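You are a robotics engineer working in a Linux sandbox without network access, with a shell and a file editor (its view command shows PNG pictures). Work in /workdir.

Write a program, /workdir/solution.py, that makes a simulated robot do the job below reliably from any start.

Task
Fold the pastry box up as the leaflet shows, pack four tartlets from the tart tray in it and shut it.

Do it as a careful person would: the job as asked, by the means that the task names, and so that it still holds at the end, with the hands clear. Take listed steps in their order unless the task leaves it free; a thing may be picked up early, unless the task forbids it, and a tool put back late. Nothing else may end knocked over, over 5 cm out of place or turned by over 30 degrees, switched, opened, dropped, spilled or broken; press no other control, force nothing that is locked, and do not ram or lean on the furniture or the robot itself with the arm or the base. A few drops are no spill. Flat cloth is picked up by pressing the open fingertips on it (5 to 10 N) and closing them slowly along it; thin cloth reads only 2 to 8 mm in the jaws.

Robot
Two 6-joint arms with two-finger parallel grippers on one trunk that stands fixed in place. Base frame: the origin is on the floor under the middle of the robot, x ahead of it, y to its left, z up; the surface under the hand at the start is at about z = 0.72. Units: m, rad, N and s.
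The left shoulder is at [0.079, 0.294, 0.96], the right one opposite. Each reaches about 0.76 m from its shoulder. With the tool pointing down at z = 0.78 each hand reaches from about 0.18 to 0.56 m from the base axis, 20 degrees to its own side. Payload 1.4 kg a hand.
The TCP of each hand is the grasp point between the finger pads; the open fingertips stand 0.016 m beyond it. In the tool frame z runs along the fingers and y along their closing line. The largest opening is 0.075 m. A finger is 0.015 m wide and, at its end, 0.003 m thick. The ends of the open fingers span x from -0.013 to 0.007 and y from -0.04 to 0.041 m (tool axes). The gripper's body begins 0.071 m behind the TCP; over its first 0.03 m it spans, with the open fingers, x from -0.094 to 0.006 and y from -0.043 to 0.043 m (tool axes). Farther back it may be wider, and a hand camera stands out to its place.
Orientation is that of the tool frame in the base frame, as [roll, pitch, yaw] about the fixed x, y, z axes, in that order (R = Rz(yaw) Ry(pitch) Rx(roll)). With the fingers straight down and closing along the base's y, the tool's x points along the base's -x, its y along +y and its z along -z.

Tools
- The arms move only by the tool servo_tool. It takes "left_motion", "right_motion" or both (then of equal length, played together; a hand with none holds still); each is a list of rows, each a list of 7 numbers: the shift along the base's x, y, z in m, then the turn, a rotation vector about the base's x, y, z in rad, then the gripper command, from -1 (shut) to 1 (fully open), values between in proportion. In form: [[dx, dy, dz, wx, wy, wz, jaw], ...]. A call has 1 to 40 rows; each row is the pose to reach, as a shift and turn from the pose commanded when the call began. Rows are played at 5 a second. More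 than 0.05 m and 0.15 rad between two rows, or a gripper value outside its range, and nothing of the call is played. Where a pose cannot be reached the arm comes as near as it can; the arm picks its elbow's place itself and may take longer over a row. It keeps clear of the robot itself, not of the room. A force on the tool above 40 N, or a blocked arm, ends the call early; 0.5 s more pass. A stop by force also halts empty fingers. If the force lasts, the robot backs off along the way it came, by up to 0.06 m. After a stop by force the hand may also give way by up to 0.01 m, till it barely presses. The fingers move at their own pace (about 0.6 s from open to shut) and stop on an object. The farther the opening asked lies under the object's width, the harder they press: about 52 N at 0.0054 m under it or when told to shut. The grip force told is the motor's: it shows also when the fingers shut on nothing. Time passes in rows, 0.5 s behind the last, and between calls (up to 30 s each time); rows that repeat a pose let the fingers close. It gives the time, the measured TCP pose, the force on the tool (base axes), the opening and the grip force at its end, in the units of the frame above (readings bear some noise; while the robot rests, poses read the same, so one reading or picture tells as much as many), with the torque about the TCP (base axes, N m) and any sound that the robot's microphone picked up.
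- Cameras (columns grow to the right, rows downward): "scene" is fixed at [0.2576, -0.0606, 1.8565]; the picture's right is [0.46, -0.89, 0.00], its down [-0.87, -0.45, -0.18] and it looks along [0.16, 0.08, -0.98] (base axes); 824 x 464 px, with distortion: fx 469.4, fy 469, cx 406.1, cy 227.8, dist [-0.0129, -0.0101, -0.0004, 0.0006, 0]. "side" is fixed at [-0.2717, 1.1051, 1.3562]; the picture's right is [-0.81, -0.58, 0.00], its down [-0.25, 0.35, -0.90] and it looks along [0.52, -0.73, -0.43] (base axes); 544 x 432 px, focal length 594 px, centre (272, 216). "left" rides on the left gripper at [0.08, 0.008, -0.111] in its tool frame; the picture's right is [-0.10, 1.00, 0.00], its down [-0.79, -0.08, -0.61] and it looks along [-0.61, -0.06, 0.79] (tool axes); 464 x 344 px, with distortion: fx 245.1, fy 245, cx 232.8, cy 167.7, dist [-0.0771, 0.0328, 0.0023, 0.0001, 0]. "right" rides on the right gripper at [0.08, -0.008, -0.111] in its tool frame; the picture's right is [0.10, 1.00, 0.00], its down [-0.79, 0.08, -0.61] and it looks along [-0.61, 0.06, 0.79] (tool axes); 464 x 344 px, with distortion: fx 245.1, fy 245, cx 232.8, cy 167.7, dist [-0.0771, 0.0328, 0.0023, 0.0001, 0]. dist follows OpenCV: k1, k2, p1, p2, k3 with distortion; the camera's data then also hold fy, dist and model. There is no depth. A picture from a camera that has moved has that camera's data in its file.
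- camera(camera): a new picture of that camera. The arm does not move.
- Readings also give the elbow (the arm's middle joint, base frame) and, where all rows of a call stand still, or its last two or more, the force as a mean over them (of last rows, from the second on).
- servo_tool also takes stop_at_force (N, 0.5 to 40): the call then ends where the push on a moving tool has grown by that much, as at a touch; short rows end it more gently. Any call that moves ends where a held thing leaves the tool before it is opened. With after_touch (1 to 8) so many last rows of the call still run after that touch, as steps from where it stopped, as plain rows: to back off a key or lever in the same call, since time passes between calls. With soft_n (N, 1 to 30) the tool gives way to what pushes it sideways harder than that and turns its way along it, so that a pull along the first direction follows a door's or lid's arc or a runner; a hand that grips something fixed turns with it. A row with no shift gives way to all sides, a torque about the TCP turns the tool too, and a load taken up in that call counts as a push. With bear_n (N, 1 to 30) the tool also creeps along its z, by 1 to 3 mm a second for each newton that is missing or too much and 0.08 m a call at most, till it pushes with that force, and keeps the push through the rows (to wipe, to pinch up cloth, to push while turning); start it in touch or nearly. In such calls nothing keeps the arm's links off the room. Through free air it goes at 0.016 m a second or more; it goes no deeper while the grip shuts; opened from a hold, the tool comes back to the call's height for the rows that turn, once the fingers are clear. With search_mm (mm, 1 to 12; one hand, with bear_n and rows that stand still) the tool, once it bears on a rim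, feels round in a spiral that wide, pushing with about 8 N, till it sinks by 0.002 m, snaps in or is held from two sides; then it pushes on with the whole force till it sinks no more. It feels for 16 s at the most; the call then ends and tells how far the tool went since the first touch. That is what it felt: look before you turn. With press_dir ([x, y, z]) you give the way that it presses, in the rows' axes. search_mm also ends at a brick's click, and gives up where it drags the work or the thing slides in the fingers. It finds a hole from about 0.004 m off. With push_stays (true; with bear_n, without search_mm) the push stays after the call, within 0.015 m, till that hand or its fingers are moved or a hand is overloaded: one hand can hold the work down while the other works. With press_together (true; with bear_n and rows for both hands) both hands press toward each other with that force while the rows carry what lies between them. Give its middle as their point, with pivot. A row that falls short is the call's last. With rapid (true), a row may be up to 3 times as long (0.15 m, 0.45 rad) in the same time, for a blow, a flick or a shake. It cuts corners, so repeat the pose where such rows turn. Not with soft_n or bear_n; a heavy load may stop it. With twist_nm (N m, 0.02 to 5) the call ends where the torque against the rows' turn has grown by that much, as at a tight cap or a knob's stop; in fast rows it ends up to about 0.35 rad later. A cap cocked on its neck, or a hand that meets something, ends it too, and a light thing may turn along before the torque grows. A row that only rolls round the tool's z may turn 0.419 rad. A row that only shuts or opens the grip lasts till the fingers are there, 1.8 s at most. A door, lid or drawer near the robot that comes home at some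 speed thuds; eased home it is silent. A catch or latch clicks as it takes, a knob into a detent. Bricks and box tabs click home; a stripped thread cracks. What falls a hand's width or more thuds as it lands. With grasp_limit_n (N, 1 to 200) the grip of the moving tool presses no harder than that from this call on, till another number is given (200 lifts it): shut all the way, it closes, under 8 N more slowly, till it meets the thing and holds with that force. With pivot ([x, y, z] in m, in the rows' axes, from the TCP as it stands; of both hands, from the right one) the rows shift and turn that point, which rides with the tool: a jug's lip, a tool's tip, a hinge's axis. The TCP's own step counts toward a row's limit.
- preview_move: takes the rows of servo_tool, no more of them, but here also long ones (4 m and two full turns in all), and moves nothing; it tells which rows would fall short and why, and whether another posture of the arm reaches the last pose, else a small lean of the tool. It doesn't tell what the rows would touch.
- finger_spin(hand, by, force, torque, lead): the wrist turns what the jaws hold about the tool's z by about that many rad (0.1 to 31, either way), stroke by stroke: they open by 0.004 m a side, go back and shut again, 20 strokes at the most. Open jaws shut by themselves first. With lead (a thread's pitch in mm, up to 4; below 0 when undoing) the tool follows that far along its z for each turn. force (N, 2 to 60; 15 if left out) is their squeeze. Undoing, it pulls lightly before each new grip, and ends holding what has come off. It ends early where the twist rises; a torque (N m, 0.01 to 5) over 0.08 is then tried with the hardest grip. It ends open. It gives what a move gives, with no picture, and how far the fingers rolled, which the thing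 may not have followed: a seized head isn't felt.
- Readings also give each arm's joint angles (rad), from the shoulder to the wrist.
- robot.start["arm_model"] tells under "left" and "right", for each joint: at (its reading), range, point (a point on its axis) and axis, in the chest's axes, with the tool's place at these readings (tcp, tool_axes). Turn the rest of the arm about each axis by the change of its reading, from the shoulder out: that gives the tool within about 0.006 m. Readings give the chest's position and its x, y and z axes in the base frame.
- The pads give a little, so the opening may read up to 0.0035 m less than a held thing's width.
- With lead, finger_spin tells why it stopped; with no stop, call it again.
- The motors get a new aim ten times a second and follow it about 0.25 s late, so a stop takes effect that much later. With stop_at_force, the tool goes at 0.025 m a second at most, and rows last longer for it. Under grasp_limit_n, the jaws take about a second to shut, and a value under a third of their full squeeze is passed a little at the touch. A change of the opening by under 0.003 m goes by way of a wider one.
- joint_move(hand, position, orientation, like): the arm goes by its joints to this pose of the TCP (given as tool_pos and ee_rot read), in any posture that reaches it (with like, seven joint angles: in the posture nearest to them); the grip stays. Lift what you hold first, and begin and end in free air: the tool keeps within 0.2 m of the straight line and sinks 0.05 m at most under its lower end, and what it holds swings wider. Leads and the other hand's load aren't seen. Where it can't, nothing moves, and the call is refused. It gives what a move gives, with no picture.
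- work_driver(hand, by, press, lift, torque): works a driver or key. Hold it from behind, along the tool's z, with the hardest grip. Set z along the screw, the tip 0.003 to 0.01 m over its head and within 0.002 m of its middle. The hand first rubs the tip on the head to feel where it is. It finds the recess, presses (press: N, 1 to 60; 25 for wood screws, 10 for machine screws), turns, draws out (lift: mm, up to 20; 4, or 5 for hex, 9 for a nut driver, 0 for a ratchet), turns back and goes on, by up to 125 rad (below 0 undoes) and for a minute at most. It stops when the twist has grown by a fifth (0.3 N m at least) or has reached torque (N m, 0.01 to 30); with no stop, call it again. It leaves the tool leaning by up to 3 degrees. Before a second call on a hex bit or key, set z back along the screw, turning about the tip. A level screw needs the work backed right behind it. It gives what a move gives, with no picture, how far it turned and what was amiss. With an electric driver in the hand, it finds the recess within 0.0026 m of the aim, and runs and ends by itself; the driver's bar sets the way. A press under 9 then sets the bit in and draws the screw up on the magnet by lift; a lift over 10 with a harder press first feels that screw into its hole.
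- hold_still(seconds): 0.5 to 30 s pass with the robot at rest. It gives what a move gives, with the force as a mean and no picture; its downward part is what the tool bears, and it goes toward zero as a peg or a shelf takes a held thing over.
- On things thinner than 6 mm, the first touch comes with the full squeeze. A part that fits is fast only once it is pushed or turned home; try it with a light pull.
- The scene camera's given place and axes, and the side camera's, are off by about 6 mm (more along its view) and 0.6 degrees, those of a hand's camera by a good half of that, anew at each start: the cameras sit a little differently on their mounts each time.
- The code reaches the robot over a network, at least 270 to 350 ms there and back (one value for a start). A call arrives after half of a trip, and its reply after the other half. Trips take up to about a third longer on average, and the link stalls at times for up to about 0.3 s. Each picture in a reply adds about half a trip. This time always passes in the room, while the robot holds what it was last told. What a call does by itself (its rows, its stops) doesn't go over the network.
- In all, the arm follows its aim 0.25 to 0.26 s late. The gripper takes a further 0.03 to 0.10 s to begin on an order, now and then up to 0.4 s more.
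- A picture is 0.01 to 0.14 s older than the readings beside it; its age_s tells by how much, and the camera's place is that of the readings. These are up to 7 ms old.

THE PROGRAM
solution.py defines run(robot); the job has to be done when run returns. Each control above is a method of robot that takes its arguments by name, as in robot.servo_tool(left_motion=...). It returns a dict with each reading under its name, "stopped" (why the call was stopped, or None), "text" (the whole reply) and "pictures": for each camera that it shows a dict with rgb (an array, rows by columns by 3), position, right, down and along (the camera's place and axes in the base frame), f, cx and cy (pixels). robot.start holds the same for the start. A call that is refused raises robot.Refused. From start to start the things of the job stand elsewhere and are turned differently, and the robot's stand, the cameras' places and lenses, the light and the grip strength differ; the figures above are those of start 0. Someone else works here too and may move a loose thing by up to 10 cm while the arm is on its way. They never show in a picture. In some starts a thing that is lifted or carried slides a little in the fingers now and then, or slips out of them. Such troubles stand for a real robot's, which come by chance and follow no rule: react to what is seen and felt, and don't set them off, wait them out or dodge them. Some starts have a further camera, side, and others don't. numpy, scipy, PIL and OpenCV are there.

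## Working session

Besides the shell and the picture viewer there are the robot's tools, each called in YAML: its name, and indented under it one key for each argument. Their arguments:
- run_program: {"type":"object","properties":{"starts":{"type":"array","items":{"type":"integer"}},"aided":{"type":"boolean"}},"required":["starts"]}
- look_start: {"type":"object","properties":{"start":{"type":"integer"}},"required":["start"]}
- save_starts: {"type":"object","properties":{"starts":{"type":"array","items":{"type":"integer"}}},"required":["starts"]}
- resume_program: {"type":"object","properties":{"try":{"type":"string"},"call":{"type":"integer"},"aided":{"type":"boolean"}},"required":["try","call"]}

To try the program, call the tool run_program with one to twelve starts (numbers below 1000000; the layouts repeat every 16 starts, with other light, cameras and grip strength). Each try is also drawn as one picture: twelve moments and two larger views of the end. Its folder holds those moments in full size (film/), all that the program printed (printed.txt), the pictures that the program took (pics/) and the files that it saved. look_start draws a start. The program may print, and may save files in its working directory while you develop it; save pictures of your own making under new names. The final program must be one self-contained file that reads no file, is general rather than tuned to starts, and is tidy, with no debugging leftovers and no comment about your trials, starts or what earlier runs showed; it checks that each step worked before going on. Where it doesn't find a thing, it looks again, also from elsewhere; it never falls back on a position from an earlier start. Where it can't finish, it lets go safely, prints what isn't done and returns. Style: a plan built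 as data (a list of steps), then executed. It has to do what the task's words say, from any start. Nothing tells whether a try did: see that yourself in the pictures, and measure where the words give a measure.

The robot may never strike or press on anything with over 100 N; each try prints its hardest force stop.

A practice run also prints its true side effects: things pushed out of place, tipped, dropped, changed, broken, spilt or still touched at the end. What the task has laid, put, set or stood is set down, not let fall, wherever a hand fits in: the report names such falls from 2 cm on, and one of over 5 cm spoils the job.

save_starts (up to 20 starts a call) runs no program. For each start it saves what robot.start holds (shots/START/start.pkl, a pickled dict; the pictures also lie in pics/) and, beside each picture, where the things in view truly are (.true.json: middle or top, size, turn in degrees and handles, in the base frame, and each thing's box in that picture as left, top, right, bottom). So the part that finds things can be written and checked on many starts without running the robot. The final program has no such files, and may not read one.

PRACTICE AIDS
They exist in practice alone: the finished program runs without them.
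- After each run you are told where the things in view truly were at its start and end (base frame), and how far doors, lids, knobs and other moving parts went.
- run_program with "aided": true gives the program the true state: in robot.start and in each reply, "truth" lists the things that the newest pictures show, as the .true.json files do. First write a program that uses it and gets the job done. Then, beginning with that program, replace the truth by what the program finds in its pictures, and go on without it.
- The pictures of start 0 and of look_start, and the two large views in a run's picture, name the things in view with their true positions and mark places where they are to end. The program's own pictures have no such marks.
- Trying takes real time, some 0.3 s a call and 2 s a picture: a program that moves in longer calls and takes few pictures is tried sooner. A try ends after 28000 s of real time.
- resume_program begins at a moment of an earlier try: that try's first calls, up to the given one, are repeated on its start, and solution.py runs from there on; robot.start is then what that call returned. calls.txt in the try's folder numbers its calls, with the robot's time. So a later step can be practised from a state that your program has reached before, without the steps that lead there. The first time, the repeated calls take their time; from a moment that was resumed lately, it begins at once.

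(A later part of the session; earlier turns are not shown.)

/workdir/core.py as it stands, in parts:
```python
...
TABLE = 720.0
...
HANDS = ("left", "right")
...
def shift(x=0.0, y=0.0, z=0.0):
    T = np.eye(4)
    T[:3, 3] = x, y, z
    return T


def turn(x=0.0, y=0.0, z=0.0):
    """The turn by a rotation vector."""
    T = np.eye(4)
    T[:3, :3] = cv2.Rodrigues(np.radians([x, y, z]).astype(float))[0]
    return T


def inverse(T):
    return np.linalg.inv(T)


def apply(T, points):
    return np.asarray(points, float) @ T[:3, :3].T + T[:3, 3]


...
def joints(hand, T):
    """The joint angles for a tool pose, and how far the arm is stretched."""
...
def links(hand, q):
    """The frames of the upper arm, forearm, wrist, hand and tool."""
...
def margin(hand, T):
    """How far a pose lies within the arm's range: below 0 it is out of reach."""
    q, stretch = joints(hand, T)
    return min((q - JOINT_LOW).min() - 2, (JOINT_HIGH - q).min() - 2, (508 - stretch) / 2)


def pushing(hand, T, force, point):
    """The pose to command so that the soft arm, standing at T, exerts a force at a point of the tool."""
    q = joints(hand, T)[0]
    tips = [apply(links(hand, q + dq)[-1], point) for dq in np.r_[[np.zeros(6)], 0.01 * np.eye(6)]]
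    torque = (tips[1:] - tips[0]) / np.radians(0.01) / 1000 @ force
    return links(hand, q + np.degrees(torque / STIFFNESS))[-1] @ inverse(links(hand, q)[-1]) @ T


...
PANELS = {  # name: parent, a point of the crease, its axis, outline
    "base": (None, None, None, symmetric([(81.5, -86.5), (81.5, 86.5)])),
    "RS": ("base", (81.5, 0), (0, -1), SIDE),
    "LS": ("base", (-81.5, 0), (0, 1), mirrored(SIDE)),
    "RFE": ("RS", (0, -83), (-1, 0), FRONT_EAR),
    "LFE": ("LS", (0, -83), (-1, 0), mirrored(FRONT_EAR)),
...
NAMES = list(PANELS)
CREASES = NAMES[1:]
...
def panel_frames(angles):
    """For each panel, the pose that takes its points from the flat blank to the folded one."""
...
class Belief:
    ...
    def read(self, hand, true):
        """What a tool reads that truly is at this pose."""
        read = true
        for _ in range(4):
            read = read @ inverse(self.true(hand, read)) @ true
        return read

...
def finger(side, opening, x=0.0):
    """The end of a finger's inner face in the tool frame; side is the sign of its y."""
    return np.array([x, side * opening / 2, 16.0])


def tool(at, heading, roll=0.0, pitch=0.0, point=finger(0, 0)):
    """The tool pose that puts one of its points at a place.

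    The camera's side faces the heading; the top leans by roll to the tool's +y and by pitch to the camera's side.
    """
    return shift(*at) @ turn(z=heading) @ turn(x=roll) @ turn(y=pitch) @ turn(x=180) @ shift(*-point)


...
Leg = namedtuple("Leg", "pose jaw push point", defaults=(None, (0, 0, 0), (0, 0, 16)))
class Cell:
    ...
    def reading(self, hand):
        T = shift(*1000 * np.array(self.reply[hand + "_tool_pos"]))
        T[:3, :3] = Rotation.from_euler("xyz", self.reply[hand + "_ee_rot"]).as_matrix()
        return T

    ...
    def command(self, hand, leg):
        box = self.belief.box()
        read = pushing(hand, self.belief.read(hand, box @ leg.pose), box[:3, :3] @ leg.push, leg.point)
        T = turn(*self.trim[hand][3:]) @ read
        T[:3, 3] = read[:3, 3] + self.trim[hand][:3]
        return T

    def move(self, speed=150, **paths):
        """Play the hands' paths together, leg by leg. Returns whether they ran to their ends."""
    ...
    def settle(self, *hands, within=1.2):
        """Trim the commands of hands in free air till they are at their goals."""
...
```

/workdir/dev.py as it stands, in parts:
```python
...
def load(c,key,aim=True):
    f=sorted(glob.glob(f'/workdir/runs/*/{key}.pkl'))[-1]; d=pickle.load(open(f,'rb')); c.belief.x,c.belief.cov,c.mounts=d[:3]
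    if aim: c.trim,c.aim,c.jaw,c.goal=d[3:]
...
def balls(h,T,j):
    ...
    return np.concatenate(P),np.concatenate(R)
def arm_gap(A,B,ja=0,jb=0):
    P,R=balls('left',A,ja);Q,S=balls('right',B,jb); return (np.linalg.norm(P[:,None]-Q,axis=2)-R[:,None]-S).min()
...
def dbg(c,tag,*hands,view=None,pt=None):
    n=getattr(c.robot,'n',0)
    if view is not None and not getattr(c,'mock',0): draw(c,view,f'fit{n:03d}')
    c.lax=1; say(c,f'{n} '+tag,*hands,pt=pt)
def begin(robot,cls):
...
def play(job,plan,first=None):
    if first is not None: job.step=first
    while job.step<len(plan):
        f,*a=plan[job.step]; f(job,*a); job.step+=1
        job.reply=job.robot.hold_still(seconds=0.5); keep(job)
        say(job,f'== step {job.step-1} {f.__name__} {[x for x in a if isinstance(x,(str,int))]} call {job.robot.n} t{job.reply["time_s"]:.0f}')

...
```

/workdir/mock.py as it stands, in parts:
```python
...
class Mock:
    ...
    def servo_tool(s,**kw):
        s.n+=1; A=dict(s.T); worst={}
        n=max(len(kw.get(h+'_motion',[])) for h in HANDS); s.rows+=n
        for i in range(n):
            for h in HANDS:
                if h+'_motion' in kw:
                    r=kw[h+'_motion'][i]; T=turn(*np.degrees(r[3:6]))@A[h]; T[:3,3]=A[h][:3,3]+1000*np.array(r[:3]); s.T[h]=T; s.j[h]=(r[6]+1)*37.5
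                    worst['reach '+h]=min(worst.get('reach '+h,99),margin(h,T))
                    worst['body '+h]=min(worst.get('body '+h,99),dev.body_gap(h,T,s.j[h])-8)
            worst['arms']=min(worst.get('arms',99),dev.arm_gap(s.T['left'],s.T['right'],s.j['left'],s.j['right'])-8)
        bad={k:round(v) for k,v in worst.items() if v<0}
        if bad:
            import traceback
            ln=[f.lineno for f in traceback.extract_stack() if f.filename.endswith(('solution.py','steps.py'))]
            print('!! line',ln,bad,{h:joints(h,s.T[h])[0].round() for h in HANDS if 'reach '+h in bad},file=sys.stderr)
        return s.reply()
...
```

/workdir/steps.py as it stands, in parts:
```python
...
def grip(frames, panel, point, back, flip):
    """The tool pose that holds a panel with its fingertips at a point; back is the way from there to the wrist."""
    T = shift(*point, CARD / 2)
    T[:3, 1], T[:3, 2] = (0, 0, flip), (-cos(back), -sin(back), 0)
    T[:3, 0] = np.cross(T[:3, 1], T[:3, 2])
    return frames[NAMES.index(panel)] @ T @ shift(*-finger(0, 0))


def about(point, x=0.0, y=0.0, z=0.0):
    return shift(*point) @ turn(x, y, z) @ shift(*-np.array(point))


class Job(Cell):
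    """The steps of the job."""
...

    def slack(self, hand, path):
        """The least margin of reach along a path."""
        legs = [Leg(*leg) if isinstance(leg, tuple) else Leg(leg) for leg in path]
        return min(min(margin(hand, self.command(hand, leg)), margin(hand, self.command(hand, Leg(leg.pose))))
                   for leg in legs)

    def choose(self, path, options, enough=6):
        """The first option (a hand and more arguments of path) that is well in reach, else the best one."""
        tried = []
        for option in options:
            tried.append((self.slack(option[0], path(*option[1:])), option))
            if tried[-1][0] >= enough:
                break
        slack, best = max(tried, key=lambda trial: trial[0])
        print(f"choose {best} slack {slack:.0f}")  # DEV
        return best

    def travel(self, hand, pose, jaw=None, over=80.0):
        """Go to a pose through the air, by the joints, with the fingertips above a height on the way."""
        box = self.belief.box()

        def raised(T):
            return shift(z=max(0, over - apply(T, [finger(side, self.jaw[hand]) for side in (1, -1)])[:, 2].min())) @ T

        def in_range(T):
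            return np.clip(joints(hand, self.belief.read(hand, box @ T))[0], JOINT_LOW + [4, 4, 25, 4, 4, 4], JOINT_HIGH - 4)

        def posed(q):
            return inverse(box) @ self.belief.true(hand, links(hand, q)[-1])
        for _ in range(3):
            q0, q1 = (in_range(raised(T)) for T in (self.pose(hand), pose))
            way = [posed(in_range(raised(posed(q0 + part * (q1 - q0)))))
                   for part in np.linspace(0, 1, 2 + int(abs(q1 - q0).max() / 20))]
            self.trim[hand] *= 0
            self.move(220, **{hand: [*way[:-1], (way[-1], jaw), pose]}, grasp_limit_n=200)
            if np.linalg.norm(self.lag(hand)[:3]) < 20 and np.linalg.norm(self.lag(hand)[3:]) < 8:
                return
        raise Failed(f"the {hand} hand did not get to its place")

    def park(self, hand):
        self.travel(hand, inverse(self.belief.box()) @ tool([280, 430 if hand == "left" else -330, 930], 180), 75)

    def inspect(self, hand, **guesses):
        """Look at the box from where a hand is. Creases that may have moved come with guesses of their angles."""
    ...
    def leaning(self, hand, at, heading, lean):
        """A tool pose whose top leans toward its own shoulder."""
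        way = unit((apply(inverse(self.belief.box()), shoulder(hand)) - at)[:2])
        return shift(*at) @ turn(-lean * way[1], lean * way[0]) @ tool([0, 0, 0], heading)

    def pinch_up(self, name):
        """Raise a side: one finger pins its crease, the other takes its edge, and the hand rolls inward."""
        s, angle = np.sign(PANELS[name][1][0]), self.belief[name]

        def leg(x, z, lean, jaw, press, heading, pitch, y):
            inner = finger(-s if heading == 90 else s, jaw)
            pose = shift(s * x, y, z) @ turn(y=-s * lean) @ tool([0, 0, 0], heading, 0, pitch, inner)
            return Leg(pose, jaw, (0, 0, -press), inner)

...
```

resume_program:
  try: "039_start6"
  call: 8
  aided: true

```text
start 6: the program ran to its end; ended at 187 s after 113 calls; force stops 4, the hardest at 40 N; side effects: none; picture: runs/048_start6/film.png
truly, at the start (base frame, m): pastry box middle [0.465, 0.142, 0.721], turned -3.0 degrees; tartlet middle [0.422, -0.109, 0.733], turned -98.0 degrees; pastry box inside top [0.465, 0.144, 0.723], turned -3.0 degrees; tartlet middle [0.499, -0.111, 0.733], turned -75.0 degrees; tartlet middle [0.649, -0.132, 0.733], turned -29.0 degrees; tartlet middle [0.573, -0.13, 0.733], turned -52.0 degrees; pastry box left front ear middle [0.359, 0.042, 0.721], turned to 0.0 degrees (shut 90.0, open 0.0); pastry box left side middle [0.365, 0.148, 0.721], turned to 0.0 degrees (shut 90.0, open 0.0); pastry box inner wall middle [0.456, -0.006, 0.721], turned to 0.0 degrees (shut 90.0, open 0.0); pastry box wall top middle [0.457, 0.015, 0.721], turned to 0.0 degrees (shut 90.0, open 0.0); pastry box left back ear middle [0.371, 0.252, 0.721], turned to 0.0 degrees (shut 90.0, open 0.0); tart tray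 middle [0.536, -0.12, 0.724], turned -98.0 degrees; pastry box front wall middle [0.459, 0.037, 0.721], turned to -0.0 degrees (shut 90.0, open 0.0); pastry box back wall middle [0.47, 0.247, 0.721], turned to -0.0 degrees (shut 90.0, open 0.0); hopper lid middle [0.46, -0.407, 0.736], turned -90.0 degrees; pastry box right front ear middle [0.558, 0.031, 0.721], turned to 0.0 degrees (shut 90.0, open 0.0)
truly, at the end (base frame, m): pastry box middle [0.42, 0.179, 0.721], turned -7.0 degrees; tartlet middle [0.422, -0.109, 0.733], turned -98.0 degrees; pastry box inside top [0.42, 0.18, 0.723], turned -7.0 degrees; tartlet middle [0.499, -0.111, 0.733], turned -75.0 degrees; tartlet middle [0.649, -0.132, 0.733], turned -29.0 degrees; tartlet middle [0.573, -0.13, 0.733], turned -52.0 degrees; pastry box right side middle [0.519, 0.167, 0.722], turned to 0.3 degrees (shut 90.0, open 0.0); pastry box right back ear middle [0.532, 0.27, 0.722], turned to 0.6 degrees (shut 90.0, open 0.0); pastry box right front ear middle [0.506, 0.061, 0.722], turned to 0.8 degrees (shut 90.0, open 0.0); pastry box back wall middle [0.433, 0.283, 0.722], turned to 0.0 degrees (shut 90.0, open 0.0); pastry box front wall middle [0.407, 0.074, 0.722], turned to 1.0 degrees (shut 90.0, open 0.0); pastry box wall top middle [0.404, 0.052, 0.722], turned to 0.0 degrees (shut 90.0, open 0.0); pastry box inner wall middle [0.402, 0.031, 0.723], turned to -0.1 degrees (shut 90.0, open 0.0); pastry box left side middle [0.32, 0.191, 0.722], turned to 1.0 degrees (shut 90.0, open 0.0); pastry box left back ear middle [0.333, 0.294, 0.722], turned to 0.6 degrees (shut 90.0, open 0.0); pastry box left front ear middle [0.308, 0.086, 0.722], turned to 0.5 degrees (shut 90.0, open 0.0)
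truly, parts that move: pastry box left front ear turns from 90 (shut) to 0 (open) degrees: 0 at the start, 0 to 0.8 on the way, 0.5 at the end; pastry box left side turns from 90 (shut) to 0 (open) degrees: 0 at the start, 0 to 1.4 on the way, 1 at the end; pastry box inner wall turns from 90 (shut) to 0 (open) degrees: 0 at the start, -0.1 to 0 on the way, -0.1 at the end; pastry box wall top turns from 90 (shut) to 0 (open) degrees: 0 at the start, 0 to 0 on the way, 0 at the end; pastry box left back ear turns from 90 (shut) to 0 (open) degrees: 0 at the start, 0 to 0.7 on the way, 0.6 at the end; pastry box front wall turns from 90 (shut) to 0 (open) degrees: -0 at the start, -0 to 1.2 on the way, 1 at the end; pastry box back wall turns from 90 (shut) to 0 (open) degrees: -0 at the start, -0 to 0.3 on the way, 0 at the end; pastry box right front ear turns from 90 (shut) to 0 (open) degrees: 0 at the start, 0 to 0.9 on the way, 0.8 at the end
  | box 16 -6 1 y-2 t0  
choose ('left', 45, 90, 0, 0) slack 6
52 see 0.95 d1.3  | box 16 -5 1 y-2 t0  
58 closed -1.5 | l -97.3 -3.1 -3.0 F 0 -0 19 w54.3 g16 | box 14 -6 1 y-2 t0  
59 rolled 17.8 | l -91.1 -2.4 2.5 F -0 1 18 w35.7 | box 17 -6 1 y-2 t0 LS1 FW1 
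60 rolled 32 | l -86.6 -1.4 4.8 F -2 1 13 w30.8 | box 16 -6 1 y-2 t0 LS1 FW1 
61 rolled 43 | l -84.8 -1.6 6.9 F -1 2 10 w30.8 | box 16 -6 1 y-2 t0 LS1 FW1 
64 see 0.96 d1.4  | box 16 -7 1 y-1 t0 LS1 
== step 2 side ['LS'] call 65 t102 | box 16 -7 1 y-1 t0 LS1 
choose ('left', 45, 90, 0, 0) slack 18
67 see 0.95 d0.7  | box 16 -11 1 y-1 t0 LS1 
73 closed -2.6 | l 93.1 -1.7 -7.3 F 1 -2 18 w52.3 | box 17 -11 1 y-1 t0 LS1 
74 rolled 16.3 | l 84.6 -2.9 -1.9 F 1 -1 20 w35.8 | box 10 -10 1 y-2 t0 FW1 LS1 
75 rolled 31 | l 82.6 -2.4 3.7 F -3 -1 20 w30.1 | box 11 -10 1 y-2 t0 FW1 LS1 
76 rolled 43 | l 82.1 -2.4 8.5 F -5 -2 17 w30.2 | box 11 -10 1 y-2 t0 FW1 LS1 
79 see 0.95 d0.8  | box 16 -11 1 y-2 t0 FW1 LS1 
choose ('left', 45, 90, 0, 0) slack 21
81 see 0.91 d1.6  | box 16 -10 1 y-2 t0 FW1 LS1 
87 closed -2.4 | l 93.6 -2.5 -6.0 F 2 -1 18 w52.4 | box 17 -10 1 y-2 t0 LS1 
  !! 88 stopped in row 2 (left hand): the force on the tool passed its limit at 40 N (the readings
88 rolled -1.5 | l 97.2 -0.8 2.0 F 1 0 0 w46.3 | box 15 -11 1 y-2 t0 RS1 FW1 LS1 
89 rolled 32 | l 86.0 -3.4 3.9 F -3 -2 22 w30.1 | box 12 -11 1 y-2 t0 LS1 
90 rolled 44 | l 85.3 -3.3 8.8 F -6 -2 18 w30.1 | box 13 -11 1 y-2 t0 LS1 
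93 see 0.91 d1.4  | box 16 -10 1 y-2 t0 LS1 
choose ('left', 45, 90, 0, 0) slack 23
95 see 0.89 d1.9  | box 15 -9 1 y-2 t0 LS1 
100 closed -2.1 | l 96.4 -1.6 -5.9 F 2 -1 20 w52.1 | box 17 -10 1 y-2 t0 LS1 
101 rolled 15.9 | l 84.1 -1.7 -0.9 F 2 -2 21 w35.4 | box 14 -10 1 y-2 t0 RS2 FW1 LS1 
102 rolled 31 | l 81.5 -2.2 4.5 F -2 -2 20 w30.7 | box 14 -10 1 y-2 t0 RS2 FW1 LS1 
103 rolled 43 | l 82.5 -2.3 9.5 F -5 -2 18 w30.8 | box 16 -9 1 y-2 t0 RS2 LS1 
106 see 0.81 d1.2  | box 15 -10 1 y-2 t0 RS1 LS1 
choose ('left', 45, 90, 0, 0) slack 21
108 see 0.80 d1.2  | box 15 -9 1 y-2 t0 RS1 LS1 
114 closed -2.5 | l 93.6 -1.1 -5.4 F 2 -2 19 w53.6 g8 | box 18 -10 1 y-1 t0 RS1 LS1 
115 rolled 16.5 | l 86.2 -2.5 -0.4 F 3 -2 21 w35.5 | box 11 -9 1 y-2 t0 FW1 LS1 
116 rolled 32 | l 83.9 -2.8 5.6 F -1 -2 18 w30.0 | box 11 -9 1 y-2 t0 FW1 LS1 
117 rolled 44 | l 83.5 -3.1 9.8 F -4 -3 16 w29.9 | box 11 -9 1 y-2 t0 FW1 LS1 
120 see 0.90 d1.5  | box 16 -9 1 y-2 t0 FW1 LS1 
== step 3 side ['RS'] call 121 t187 | box 16 -9 1 y-2 t0 FW1 LS1
```

```bash
cd /workdir && cat runs/048*/printed.txt | cut -c1-150 | head -30
```

```text
resumed 039_start6/state_0008.pkl 0.0020
choose ('left', 45, 90, 0, 0) slack 8
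10 see 0.72 d1.5  | box 16 -4 1 y-2 t0  
16 closed -1.4 | l -99.0 -1.7 -2.5 F -0 -1 20 w52.8 g5 | box 14 -4 1 y-2 t0  
  !! 17 stopped in row 2 (left hand): the force on the tool passed its limit at 40 N (the readings
17 rolled -0.8 | l -92.5 -1.4 3.2 F 0 -0 0 w40.9 | box 21 -3 1 y-2 t0 LS1 
18 rolled 33 | l -88.0 -1.2 4.3 F 1 -1 14 w29.9 | box 23 -3 1 y-2 t0  
19 rolled 44 | l -86.9 -1.1 6.3 F -1 1 12 w29.9 | box 23 -3 1 y-2 t0  
22 see 0.88 d1.8  | box 15 -6 1 y-2 t0  
choose ('left', 45, 90, 0, 0) slack 7
24 see 0.88 d1.6  | box 16 -6 1 y-2 t0  
30 closed -1.6 | l -98.7 -1.2 -3.1 F 1 -2 20 w53.8 g11 | box 14 -6 1 y-2 t0  
  !! 31 stopped in row 2 (left hand): the force on the tool passed its limit at 40 N (the readings
31 rolled -2.9 | l -90.6 -2.0 2.1 F -0 -0 0 w45.9 | box 22 -5 1 y-2 t0 LS1 
32 rolled 32 | l -86.3 -1.5 4.1 F 0 -0 15 w30.4 | box 24 -6 1 y-2 t0 LS1 
33 rolled 44 | l -84.4 -1.2 6.5 F 0 1 11 w30.5 | box 24 -6 1 y-2 t0 LS1 
36 see 0.85 d2.0  | box 15 -6 2 y-1 t0  
choose ('left', 45, 90, 0, 0) slack 7
38 see 0.92 d1.5  | box 15 -6 2 y-1 t0  
44 closed -1.5 | l -97.1 -3.0 -2.7 F -1 0 19 w53.9 g13 | box 13 -6 1 y-2 t0  
  !! 45 stopped in row 3 (left hand): the force on the tool passed its limit at 40 N (the readings
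45 rolled 7.6 | l -93.8 -0.8 4.4 F 1 -1 -1 w36.4 | box 20 -6 1 y-1 t0  
46 rolled 33 | l -88.9 -0.9 4.8 F -0 0 14 w30.2 | box 19 -6 1 y-1 t0  
47 rolled 44 | l -86.9 -0.7 6.9 F 3 -1 11 w30.1 | box 19 -6 1 y-1 t0  
50 see 0.94 d1.2  | box 16 -6 1 y-2 t0  
choose ('left', 45, 90, 0, 0) slack 6
52 see 0.95 d1.3  | box 16 -5 1 y-2 t0  
58 closed -1.5 | l -97.3 -3.1 -3.0 F 0 -0 19 w54.3 g16 | box 14 -6 1 y-2 t0  
59 rolled 17.8 | l -91.1 -2.4 2.5 F -0 1 18 w35.7 | box 17 -6 1 y-2 t0 LS1 FW1 
60 rolled 32 | l -86.6 -1.4 4.8 F -2 1 13 w30.8 | box 16 -6 1 y-2 t0 LS1 FW1 
```

```bash
cd /workdir && python3 - <<'E'
s=open('steps.py').read()
a=s.index('    def pinch_up(')
s=s[:a]+'''    def hinge(self, name, along=0.0):
        """A frame under a crease, on its parent: x points out over the flat flap, and y along the crease."""
        parent, point, axis, _ = PANELS[name]
        at = np.array(point) + along * np.abs(axis)
        return self.frames()[NAMES.index(parent)] @ shift(*at) @ turn(z=np.degrees(np.arctan2(axis[0], -axis[1])))

    def pinch_up(self, ear):
        """Raise a flat ear a little: one finger pins its crease, the other takes its end, and the hand rolls in."""
        def leg(x, z, lean, jaw, press, heading, pitch):
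            inner = finger(-1 if heading == 90 else 1, jaw, 3)
            pose = shift(x, 0, z) @ turn(y=-lean) @ tool([0, 0, 0], heading, 0, pitch, inner)
            return Leg(self.hinge(ear, 96 * np.sign(PANELS[ear][3][0][0])) @ pose, jaw, (0, 0, -press), inner)
        hand, *how = self.choose(
            lambda *how: [leg(-6, 55, -3, 62, 0, *how), leg(-6, 0, -3, 62, 14, *how), leg(-2, 0, 48, 44, 8, *how)],
            [(hand, heading, pitch) for pitch in (0, 10, -10, 20, -20) for hand in HANDS for heading in (90, 270)])
        self.travel(hand, leg(-6, 55, -3, 62, 0, *how).pose, 62, over=50)
        self.inspect(hand)
        self.move(**{hand: [leg(-6, 12, -3, 62, 0, *how)]})
        self.settle(hand)
        self.move(70, **{hand: [leg(-6, 3, -3, 62, 0, *how), leg(-6, -1, -3, 62, 14, *how)]})
        self.move(40, **{hand: [leg(-6, -1, -3, 52, 14, *how)._replace(jaw=0)] * 5}, grasp_limit_n=10)
        dbg(self, "closed", hand)  # DEV
        for leans in ((5, 13, 21), (30, 39, 48)):
            self.move(90, **{hand: [leg(-4, -1, lean, 46, np.interp(lean, [15, 45], [14, 8]), *how)._replace(jaw=0) for lean in leans]})
            dbg(self, "rolled", hand)  # DEV
        self.move(200, **{hand: [leg(-3, 3, 48, 53, 0, *how), leg(-8, 8, 48, 70, 0, *how)]}, grasp_limit_n=200)
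        self.move(120, **{hand: [leg(-30, 35, 38, 75, 0, *how), leg(-30, 60, 0, 75, 0, *how)]})
        self.inspect(hand, **{ear: (0, 30)})

    def lever_up(self, side, ear):
        """Hold a side by its half-raised ear and turn it up against the table."""
        s = np.sign(PANELS[side][1][0])

        def held(angle, flip, skew):
            frames = self.frames(**{ear: 58, side: angle})
            return grip(frames, ear, (s * 97, -97), -90 + s * skew, flip) @ shift(-3)

        def path(sweep, *how):
            now = self.belief[side]
            near = held(now, *how)
            return [(shift(0, -22, 55) @ near, 40), (shift(0, -22, 4) @ near, 40), (near, 20), (near, 0)] + [
                held(angle, *how) for angle in np.linspace(now, now + sweep, 8)[1:]]
        hand, *how = self.choose(path, [(hand, sweep, flip, sweep / 2 + more) for sweep in (72, 62, 52)
                                        for more in (0, -10, 10, -20) for hand in HANDS for flip in (1, -1)])
        self.travel(hand, path(*how)[0][0], 40, over=50)
        self.inspect(hand)
        legs = path(*how)
        self.move(**{hand: [(shift(z=10) @ legs[1][0], 40)]})
        self.settle(hand)
        self.move(50, **{hand: legs[1:4] + [legs[3]]})
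        dbg(self, "clamped", hand)  # DEV
        self.move(80, **{hand: legs[4:7]})
        dbg(self, "half", hand)  # DEV
        self.move(80, **{hand: legs[7:]})
        dbg(self, "turned", hand)  # DEV
        back = held(self.belief[side] + how[0] - 22, *how[1:])
        self.move(100, **{hand: [back]})
        dbg(self, "back", hand)  # DEV
        self.move(100, **{hand: [(back, 24), (back, 24), back @ shift(z=-50)]})
        self.travel(hand, tool([s * 30, 0, 70], 180), 75, over=55)
        self.inspect(hand, **{side: (10, 45), ear: (35,)})
'''
open('steps.py','w').write(s)
E
cat > solution.py <<'E'
import sys; sys.path.insert(0,'/workdir')
from dev import *
from steps import *
def cal(c):
    load(c,'cal6',False); c.park('right')
def run(robot):
    job=begin(robot,Job)
    play(job,[(cal,),(Job.drag,shift(390,190,720)),(Job.pinch_up,'LFE'),(Job.lever_up,'LS','LFE'),(Job.pinch_up,'RFE'),(Job.lever_up,'RS','RFE')])
E
python3 mock.py 6 2>&1 | head -30
```

```text
!! line [8, 133] {'body left': -14} {}
!! line [8, 135] {'body left': -17} {}
!! line [8, 136] {'body left': -17} {}
!! line [8, 139] {'body left': -22} {}
!! line [8, 139] {'body left': -22} {}
!! line [8, 141] {'body left': -14} {}
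!! line [8, 142] {'body left': -13} {}
!! line [8, 160, 59] {'body right': -53, 'arms': -12} {}
!! line [8, 163] {'body right': -72, 'arms': -8} {}
!! line [8, 165] {'body right': -72, 'arms': -14} {}
!! line [8, 167] {'body right': -64, 'arms': -29} {}
!! line [8, 169] {'arms': -32} {}
!! line [8, 172] {'arms': -29} {}
!! line [8, 174] {'arms': -31} {}
!! line [8, 175, 59] {'reach right': -36, 'arms': -75} {'right': array([57., 81., 14., 86., 91., 59.])}
!! line [8, 131, 59] {'arms': -76} {}
!! line [8, 133] {'arms': -47} {}
!! line [8, 135] {'arms': -72} {}
!! line [8, 136] {'arms': -71} {}
!! line [8, 139] {'arms': -56} {}
!! line [8, 139] {'arms': -25} {}
!! line [8, 141] {'arms': -4} {}
!! line [8, 142] {'arms': -17} {}
!! line [8, 160, 59] {'reach right': -24, 'arms': -43} {'right': array([ 31.,  78.,  26.,  64., 121.,  36.])}
!! line [8, 163] {'reach right': -2, 'arms': -15} {'right': array([ 31.,  81.,  30.,  57., 121.,  36.])}
!! line [8, 165] {'reach right': -7, 'arms': -16} {'right': array([ 33.,  90.,  14.,  63., 121.,  38.])}
!! line [8, 167] {'arms': -16} {}
!! line [8, 169] {'arms': -16} {}
!! line [8, 172] {'arms': -17} {}
!! line [8, 174] {'arms': -14} {}
```

```bash
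cd /workdir && python3 -c "
import numpy as np
x=np.load('col.npy'); print({i:round(v) for i,v in enumerate(x)})"; cat t_col.py | head -50
```

```text
{0: 8, 1: 38, 2: -1, 3: -43, 4: 21, 5: -41, 6: 4, 7: 6, 8: -5, 9: 63, 10: -65, 11: 3, 12: -88, 13: 55, 14: -74, 15: 10, 16: -159, 17: -175, 18: 32, 19: -15, 20: -101, 21: 92, 22: -128, 23: 6, 24: 9, 25: -7, 26: 4, 27: 69, 28: -72, 29: 48, 30: 35, 31: 14, 32: 36, 33: 211, 34: 67, 35: 77, 36: 4, 37: 164, 38: 788, 39: 450, 40: 88, 41: -27, 42: 62}
import pickle,re
from core import *
from scipy.optimize import least_squares
np.set_printoptions(precision=0,suppress=True,linewidth=200)
o=pickle.load(open('/workdir/runs/032_start6/col.pkl','rb'))
def L(h,T):
    l=list(links(h,joints(h,T)[0])); l[-1]=T; return np.array(l)
arm=[];body=[]
for h,path,jh,S,js,txt in o:
    m=re.search(r'row (\d+): ([a-z\' ]*)',txt); s='left' if h=='right' else 'right'
    if not m: 
        arm.append((L(h,path[-1]),jh,L(s,S),js,0)); body.append((L(h,path[-1]),jh,0)); continue
    k=int(m[1])-1
    if k<2: continue
    T=between(path[k-1],path[k],.5)
    sh=re.search(r'short by ([\d.]+) m',txt)
    if sh: T=between(path[k],path[k-1],min(1,float(sh[1])*1000/7))
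    if 'other arm' in txt.split('(')[1]: arm.append((L(h,T),jh,L(s,S),js,1)); body.append((L(h,T),jh,0))
    else: body.append((L(h,T),jh,1))
def balls(x,F,j):
    # F: n x 5 x4x4 -> n x m x 3, radii
    P=[];R=[]
    def add(k,a,b,r,n,r2=None):
        for u in np.linspace(0,1,n):
            p=(1-u)*np.asarray(a,float)+u*np.asarray(b,float); p=np.broadcast_to(p,(len(F),3))
            P.append(np.einsum('nij,nj->ni',F[:,k,:3,:3],p)+F[:,k,:3,3]); R.append(r if r2 is None else r+u*(r2-r))
    z=np.zeros(len(F))
    for s in(-1,1):
        add(4,np.c_[z+x[0],s*(j/2+x[1]),z+x[2]],np.c_[z+x[3],s*(j/2+x[4]),z+x[5]],x[6],4,x[7])
    add(4,[x[8],-x[9],x[10]],[x[8],x[9],x[10]],x[11],4)
    add(4,[x[12],-x[13],x[14]],[x[12],x[13],x[14]],x[15],4)
    add(4,[-44,0,x[16]],[-44,0,x[17]],x[18],3)
    add(4,[x[19],0,x[20]],[x[21],0,x[22]],x[23],3,x[24])
    add(2,[x[25],0,x[26]],[x[27],0,x[28]],x[29],3,x[30])
    add(1,[x[31],0,x[32]],[x[33],0,x[34]],x[35],8,x[36])
    return np.stack(P,1),np.array(R)
x0=np.array([0,3,8,-20,15,-60,10,22, -20,30,-88,25, -70,30,-88,25, -110,-165,38, 0,-115,80,-111,15,22, 0,0,0,-70,38,38, 0,60,230,60,45,38.])
F1=np.array([a[0] for a in arm]);j1=np.array([a[1] for a in arm]);F2=np.array([a[2] for a in arm]);j2=np.array([a[3] for a in arm]);hit=np.array([a[4] for a in arm])
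def gap(x):
    P,R=balls(x,F1,j1);Q,_=balls(x,F2,j2)
    d=(np.linalg.norm(P[:,:,None]-Q[:,None],axis=3)-R[:,None]-R).reshape(len(P),-1); gap.who=d.argmin(1); gap.m=len(R); return d.min(1)
def res(x):
    g=gap(x); return np.r_[np.where(hit,g,np.minimum(g,0)),(x-x0)/5]

F=np.array([a[0] for a in body]);j=np.array([a[1] for a in body]);hb=np.array([a[2] for a in body])
def bg(x,b):
    P,R=balls(x,F,j)
    q=np.abs(P-[-200,0,b[1]])-[b[0]+200,b[2],b[3]]
    d=np.linalg.norm(np.maximum(q,0),axis=2)+np.minimum(q.max(2),0)-R
    d2=np.hypot(P[...,0]-b[4],P[...,1])-b[5]-R
```

```bash
cd /workdir && python3 - <<'E'
s=open('core.py').read()
a=s.index('def pushing(')
s=s[:a]+'''LIMBS = [  # link, two points on it, the radius at each
    (1, (30, 0, 50), (225, 0, 62), 45, 30),
    (2, (-7, 0, 4), (69, 0, -72), 48, 35),
    (4, (-44, 0, -130), (-44, 0, -175), 32, 32),
    (4, (-15, 0, -101), (90, 0, -126), 8, 14),
    (4, (-86, -52, -76), (-86, 52, -76), 10, 10),
    (4, (-5, -50, -85), (-5, 50, -85), 8, 8),
    (4, (-5, -22, -10), (-40, -42, -55), 8, 8),
    (4, (-5, 22, -10), (-40, 42, -55), 8, 8),
]
RADII = np.concatenate([np.linspace(*limb[3:], 5) for limb in LIMBS])


def hull(hand, T):
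    """The middles of balls that fill the forearm and the hand."""
    frames = [*links(hand, joints(hand, T)[0])[:4], T]
    return np.concatenate([apply(frames[link], np.linspace(a, b, 5)) for link, a, b, _, _ in LIMBS])


def trunk_gap(balls):
    return (np.linalg.norm(np.maximum(balls[:, ::2] - [164, 876], 0), axis=1) - RADII).min()


def arm_gap(balls, others):
    return (np.linalg.norm(balls[:, None] - others, axis=2) - RADII[:, None] - RADII).min()


'''+s[a:]
open('core.py','w').write(s)
s=open('steps.py').read()
a=s.index('    def slack('); b=s.index('    def choose(')
s=s[:a]+'''    def slack(self, hand, path):
        """The least margin along a path: to the ends of the arm's range, to the trunk and to the table."""
        margins = []
        for leg in (Leg(*leg) if isinstance(leg, tuple) else Leg(leg) for leg in path):
            pose, aim = self.belief.box() @ leg.pose, self.command(hand, leg)
            margins += [margin(hand, self.belief.read(hand, pose)), margin(hand, aim), trunk_gap(hull(hand, aim)) / 2,
                        ((hull(hand, pose)[:, 2] - RADII)[:-10].min() - TABLE - 6) / 2]
        return min(margins)

'''+s[b:]
s=s.replace('''    def travel(self, hand, pose, jaw=None, over=80.0):
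        """Go to a pose through the air, by the joints, with the fingertips above a height on the way."""
        box = self.belief.box()
''','''    def travel(self, hand, pose, jaw=None, over=80.0, alone=True):
        """Go to a pose through the air, by the joints, with the fingertips above a height on the way."""
        box = self.belief.box()
        if alone and abs(self.reading(other(hand))[1, 3] - PARKS[other(hand)][1, 3]) > 30:
            self.park(other(hand))
''')
s=s.replace('''inverse(self.belief.box()) @ tool([280, 430 if hand == "left" else -330, 930], 180), 75)''','''inverse(self.belief.box()) @ PARKS[hand], 75, alone=False)''')
s=s.replace('''def about(''','''def other(hand):
    return HANDS[hand == "left"]


PARKS = {"left": tool([250, 520, 940], 205), "right": tool([280, -330, 930], 180)}


def about(''')
open('steps.py','w').write(s)
s=open('dev.py').read()
s=s.replace('def arm_gap(','def arm_gap2(')
open('dev.py','w').write(s)
s=open('mock.py').read()
s=s.replace('dev.arm_gap(','dev.arm_gap2(').replace("s.j[h])-8)","s.j[h]))")
open('mock.py','w').write(s)
E
python3 mock.py 6 2>&1 | head -30
```

```text
!! line [8, 172, 71] {'body right': -10} {}
!! line [8, 175] {'body right': -11} {}
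!! line [8, 177] {'body right': -11} {}
!! line [8, 179] {'body right': -3} {}
!! line [8, 187, 71] {'reach right': -36} {'right': array([57., 81., 14., 86., 91., 59.])}
!! line [8, 143, 56, 77, 71] {'reach right': -25} {'right': array([ -8.,  -0., 113.,  69.,  91.,  -6.])}
!! line [8, 172, 71] {'reach right': -3} {'right': array([ 31.,  78.,  26.,  64., 121.,  36.])}
!! line [8, 175] {'reach right': -2} {'right': array([ 31.,  81.,  30.,  57., 121.,  36.])}
!! line [8, 177] {'reach right': -7} {'right': array([ 33.,  90.,  14.,  63., 121.,  38.])}
!! line [8, 187, 71] {'reach right': -52} {'right': array([52., 82., 14., 86., 91., 54.])}
choose ('left', 0) slack 31
choose ('left', 270, -10) slack 6
choose ('right', 52, -1, 6.0) slack -5
choose ('left', 270, 0) slack 12
choose ('right', 52, 1, 6.0) slack -7
start 6 calls 39 rows 307
```

```bash
cd /workdir && cat > t4.py <<'E'
import sys; sys.path.insert(0,'/workdir')
from steps import *
import dev
np.set_printoptions(precision=0,suppress=True,linewidth=200)
box=shift(390,190,720)
def comp(hand,T):
    T=box@T; b=hull(hand,T)
    return margin(hand,T),trunk_gap(b),(b[:,2]-RADII)[:-10].min()-TABLE
def fr(**a): return panel_frames([a.get(n,0) for n in CREASES])
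for side,ear,s,e in (('LS','LFE',-1,-1),('RS','RFE',1,-1),('LS','LBE',-1,1),('RS','RBE',1,1)):
  for ea in (58,70):
    out=[]
    for hand in HANDS:
      for flip in (1,-1):
        for sweep in (72,62,52,42):
          for skew in range(-10,70,5):
            c=np.array([comp(hand,grip(fr(**{ear:ea,side:a}),ear,(s*97,e*97),e*(90-s*skew),flip)@shift(-3)) for a in (0,sweep/2,sweep)]).min(0)
            out.append((min(c[0],c[1]/2,(c[2]-6)/2),hand,flip,sweep,skew,c))
    for sweep in (72,62,52):
        b=max((o for o in out if o[3]==sweep),key=lambda o:o[0]); print(ear,ea,'%.0f'%b[0],*b[1:])
E
python3 t4.py
```

```text
LFE 58 -6 right -1 72 20 [ -3. -12.  17.]
LFE 58 -2 right -1 62 15 [-2.  2. 29.]
LFE 58 1 right -1 52 15 [ 2.  2. 32.]
LFE 70 -7 left 1 72 40 [  1. -14.  33.]
LFE 70 -7 left 1 62 30 [  0. -14.  30.]
LFE 70 -3 right 1 52 15 [-3. -6. 17.]
RFE 58 -16 right 1 72 5 [-16.  78. -26.]
RFE 58 -10 right 1 62 0 [ -5.  90. -14.]
RFE 58 -4 right 1 52 -5 [  5. 104.  -1.]
RFE 70 -21 left 1 72 0 [-13.  57. -35.]
RFE 70 -13 left 1 62 0 [-13.  92.  -7.]
RFE 70 -4 left 1 52 -5 [ -4. 113.   7.]
LBE 58 -7 left -1 72 25 [  6. -14.  -7.]
LBE 58 -7 left -1 62 20 [ 11. -14.  -2.]
LBE 58 -3 left -1 52 15 [17. -6.  4.]
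LBE 70 -7 left -1 72 25 [  3. -14.   0.]
LBE 70 -4 left -1 62 15 [ 3. -6. -3.]
LBE 70 -0 left -1 52 10 [9. 5. 6.]
RBE 58 -9 left -1 72 10 [ -1.  75. -12.]
RBE 58 -1 left -1 62 10 [ -1. 116.  15.]
RBE 58 9 left -1 52 5 [  9. 137.  26.]
RBE 70 -6 left -1 72 10 [ 3. 55. -7.]
RBE 70 3 left -1 62 10 [ 3. 97. 22.]
RBE 70 14 left -1 52 5 [ 14. 121.  35.]
```

```bash
cd /workdir && sed -i 's/for sweep in (72,62,52,42)/for sweep in (50,42)/; s/for sweep in (72,62,52):/for sweep,hand in itertools.product((50,42),HANDS):/; s/if o\[3\]==sweep/if o[3]==sweep and o[1]==hand/; s/range(-10,70,5)/range(-20,50,5)/; s/(58,70)/(60,)/' t4.py && python3 t4.py
```

```text
LFE 60 -7 left 1 50 20 [ -5. -14.  20.]
LFE 60 1 right -1 50 15 [ 1.  3. 35.]
LFE 60 -3 left 1 42 15 [-2. -6. 22.]
LFE 60 2 right 1 42 10 [24.  5. 12.]
RFE 60 -7 left 1 50 -10 [ -7. 124.  -8.]
RFE 60 -0 right 1 50 -5 [  2. 108.   6.]
RFE 60 -3 left 1 42 -15 [  3. 132.  -0.]
RFE 60 4 right 1 42 -10 [ 12. 117.  13.]
LBE 60 -3 left -1 50 15 [19. -6.  9.]
LBE 60 -80 right 1 50 45 [-80. -42. -21.]
LBE 60 2 left -1 42 10 [22.  5. 12.]
LBE 60 -74 right 1 42 45 [-74. -42. -21.]
RBE 60 10 left -1 50 5 [ 10. 143.  33.]
RBE 60 -114 right 1 50 -20 [-114.    9.  -63.]
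RBE 60 17 left -1 42 0 [ 21. 150.  40.]
RBE 60 -114 right 1 42 -20 [-114.   21.  -49.]
```

```bash
cd /workdir && python3 - <<'E'
s=open('steps.py').read()
s=s.replace('''[(hand, sweep, flip, sweep / 2 + more) for sweep in (72, 62, 52)
                                        for more in (0, -10, 10, -20) for hand in HANDS for flip in (1, -1)])''','''[(hand, sweep, flip, skew) for sweep in (50, 44, 38)
                                        for skew in (10, 0, 15, -10) for hand in HANDS for flip in (1, -1)], 3)''')
s=s.replace("self.travel(hand, tool([s * 30, 0, 70], 180), 75, over=55)","self.travel(hand, self.leaning(hand, [s * 50, -70, 70], 200 if hand == 'right' else 160, 15), 75, over=55)")
s=s.replace("{ear: 58, side: angle}","{ear: 60, side: angle}")
open('steps.py','w').write(s)
E
python3 mock.py 6 2>&1 | head -30
```

```text
!! line [8, 172, 71] {'body right': -2} {}
!! line [8, 175] {'body right': -2} {}
!! line [8, 177] {'body right': -2} {}
!! line [8, 181] {'reach right': -1} {'right': array([  48.,   50.,   93.,   34.,  138., -117.])}
!! line [8, 187, 71] {'reach right': -3} {'right': array([47., 75., 24., 67., 92., 30.])}
choose ('left', 0) slack 31
choose ('left', 270, -10) slack 6
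choose ('right', 38, -1, 0) slack -1
choose ('left', 270, 0) slack 12
choose ('right', 38, 1, -10) slack 9
start 6 calls 39 rows 292
```

resume_program:
  try: "039_start6"
  call: 8
  aided: true

```text
start 6: the program crashed; ended at 131 s after 54 calls; force stops 0; side effects: none; picture: runs/049_start6/film.png
truly, at the start (base frame, m): pastry box middle [0.465, 0.142, 0.721], turned -3.0 degrees; tartlet middle [0.422, -0.109, 0.733], turned -98.0 degrees; pastry box inside top [0.465, 0.144, 0.723], turned -3.0 degrees; tartlet middle [0.499, -0.111, 0.733], turned -75.0 degrees; tartlet middle [0.649, -0.132, 0.733], turned -29.0 degrees; tartlet middle [0.573, -0.13, 0.733], turned -52.0 degrees; pastry box left front ear middle [0.359, 0.042, 0.721], turned to 0.0 degrees (shut 90.0, open 0.0); pastry box left side middle [0.365, 0.148, 0.721], turned to 0.0 degrees (shut 90.0, open 0.0); pastry box inner wall middle [0.456, -0.006, 0.721], turned to 0.0 degrees (shut 90.0, open 0.0); pastry box wall top middle [0.457, 0.015, 0.721], turned to 0.0 degrees (shut 90.0, open 0.0); pastry box left back ear middle [0.371, 0.252, 0.721], turned to 0.0 degrees (shut 90.0, open 0.0); tart tray middle [0.536, -0.12, 0.724], turned -98.0 degrees; pastry box front wall middle [0.459, 0.037, 0.721], turned to -0.0 degrees (shut 90.0, open 0.0); pastry box back wall middle [0.47, 0.247, 0.721], turned to -0.0 degrees (shut 90.0, open 0.0); hopper lid middle [0.46, -0.407, 0.736], turned -90.0 degrees; pastry box right front ear middle [0.558, 0.031, 0.721], turned to 0.0 degrees (shut 90.0, open 0.0)
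truly, at the end (base frame, m): pastry box middle [0.404, 0.215, 0.722], turned 0.0 degrees; tartlet middle [0.422, -0.109, 0.733], turned -98.0 degrees; pastry box inside top [0.404, 0.216, 0.723], turned 0.0 degrees; tartlet middle [0.499, -0.111, 0.733], turned -75.0 degrees; tartlet middle [0.649, -0.132, 0.733], turned -29.0 degrees; tartlet middle [0.573, -0.13, 0.733], turned -52.0 degrees; pastry box inner wall middle [0.404, 0.066, 0.722], turned to 0.4 degrees (shut 90.0, open 0.0); pastry box wall top middle [0.404, 0.087, 0.722], turned to -0.2 degrees (shut 90.0, open 0.0); pastry box front wall middle [0.404, 0.109, 0.722], turned to -0.2 degrees (shut 90.0, open 0.0); pastry box left front ear middle [0.309, 0.111, 0.738], turned to 28.8 degrees (shut 90.0, open 0.0); pastry box right front ear middle [0.504, 0.109, 0.724], turned to 5.9 degrees (shut 90.0, open 0.0); pastry box left side middle [0.305, 0.214, 0.728], turned to 21.2 degrees (shut 90.0, open 0.0); pastry box right side middle [0.504, 0.215, 0.722], turned to -0.0 degrees (shut 90.0, open 0.0); tart tray middle [0.536, -0.12, 0.724], turned -98.0 degrees; pastry box left lid wing middle [0.312, 0.422, 0.722], turned to 0.1 degrees (shut 90.0, open 0.0); pastry box lid flap middle [0.403, 0.515, 0.721], turned to 0.0 degrees (shut 90.0, open 0.0)
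truly, parts that move: pastry box left front ear turns from 90 (shut) to 0 (open) degrees: 0 at the start, 0 to 56.4 on the way, 28.8 at the end; pastry box left side turns from 90 (shut) to 0 (open) degrees: 0 at the start, -0.2 to 47.3 on the way, 21.2 at the end; pastry box inner wall turns from 90 (shut) to 0 (open) degrees: 0 at the start, 0 to 0.4 on the way, 0.4 at the end; pastry box wall top turns from 90 (shut) to 0 (open) degrees: 0 at the start, -0.2 to 0 on the way, -0.2 at the end; pastry box left back ear turns from 90 (shut) to 0 (open) degrees: 0 at the start, 0 to 1.2 on the way, 1.2 at the end; pastry box front wall turns from 90 (shut) to 0 (open) degrees: -0 at the start, -0.2 to 0.3 on the way, -0.2 at the end; pastry box back wall turns from 90 (shut) to 0 (open) degrees: -0 at the start, -0.2 to -0 on the way, -0 at the end; pastry box right front ear turns from 90 (shut) to 0 (open) degrees: 0 at the start, 0 to 24.4 on the way, 5.9 at the end
BE1 
28 half | r -81.7 -76.3 32.2 F -1 0 1 w1.7 g59 | box 10 25 2 y1 t0 LFE56 LS19 LBE1 
29 turned | r -72.9 -79.6 31.8 F -1 -2 2 w1.7 g59 | box 1 25 2 y4 t0 LFE53 LS47 LBE1 
30 back | r -84.2 -75.6 33.3 F 1 -1 5 w1.7 g59 | box 2 26 1 y3 t0 LFE55 LS28 LBE1 
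33 see 0.70 d0.5  | box 11 -5 1 y-2 t0 LFE29 LS21 LBE1 
== step 3 lever_up ['LS', 'LFE'] call 34 t71 | box 11 -5 1 y-2 t0 LFE29 LS21 LBE1 
choose ('left', 270, 10) slack 16
37 see 0.91 d0.7  | box 16 -5 1 y-2 t0 LFE29 RBE1 LS21 
43 closed | l 95.4 -105.8 -4.2 F -0 -1 12 w52.8 g8 | box 16 -7 2 y-2 t0 LFE29 RBE1 LS21 
44 rolled | l 95.1 -100.8 6.2 F -3 -1 11 w47.0 | box 16 -6 2 y-2 t0 RFE24 LFE29 RBE1 LS21 
45 rolled | l 89.5 -87.5 4.2 F -2 -1 5 w10.1 | box 16 -7 2 y-2 t0 RFE6 LFE29 RBE1 LS21 
48 see 0.91 d0.3  | box 17 -5 2 y-2 t0 RFE6 LFE29 RBE1 LS21 
== step 4 pinch_up ['RFE'] call 49 t100 | box 17 -5 2 y-2 t0 RFE6 LFE29 RBE1 LS21 
choose ('right', 38, 1, -10) slack 7
52 see 0.94 d0.4  | box 13 -8 2 y-2 t0 RFE6 LFE29 LS21 RBE1 
55 clamped | r 100.3 -89.0 13.2 F -1 -1 0 w0.0 g40 | box 14 7 2 y1 t0 RFE6 LFE29 LS21 RBE1 
56 half | r 93.0 -89.8 10.8 F -1 -0 0 w0.0 g40 | box 13 6 2 y0 t0 RFE6 LFE29 LS21 RBE1 
57 turned | r 85.1 -90.4 14.4 F -1 -1 0 w0.0 g39 | box 13 6 2 y0 t0 RFE6 LFE29 LS21 RBE1 
58 back | r 94.1 -88.9 18.3 F -1 -1 -0 w0.0 g40 | box 13 6 2 y0 t0 RFE6 LFE29 LS21 RBE1 
Traceback (most recent call last):
  File "solution.py", line 8, in run
    play(job,[(cal,),(Job.drag,shift(390,190,720)),(Job.pinch_up,'LFE'),(Job.lever_up,'LS','LFE'),(Job.pinch_up,'RFE'),(Job.lever_up,'RS','RFE')])
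    ~~~~^^^^^^^^^^^^^^^^^^^^^^^^^^^^^^^^^^^^^^^^^^^^^^^^^^^^^^^^^^^^^^^^^^^^^^^^^^^^^^^^^^^^^^^^^^^^^^^^^^^^^^^^^^^^^^^^^^^^^^^^^^^^^^^^^^^^^^^^^^
  File "/workdir/dev.py", line 127, in play
    f,*a=plan[job.step]; f(job,*a); job.step+=1
                         ~^^^^^^^^
  File "/workdir/steps.py", line 187, in lever_up
    self.travel(hand, self.leaning(hand, [s * 50, -70, 70], 200 if hand == 'right' else 160, 15), 75, over=55)
    ~~~~~~~~~~~^^^^^^^^^^^^^^^^^^^^^^^^^^^^^^^^^^^^^^^^^^^^^^^^^^^^^^^^^^^^^^^^^^^^^^^^^^^^^^^^^^^^^^^^^^^^^^^
  File "/workdir/steps.py", line 74, in travel
    raise Failed(f"the {hand} hand did not get to its place")
core.Failed: the right hand did not get to its place
```

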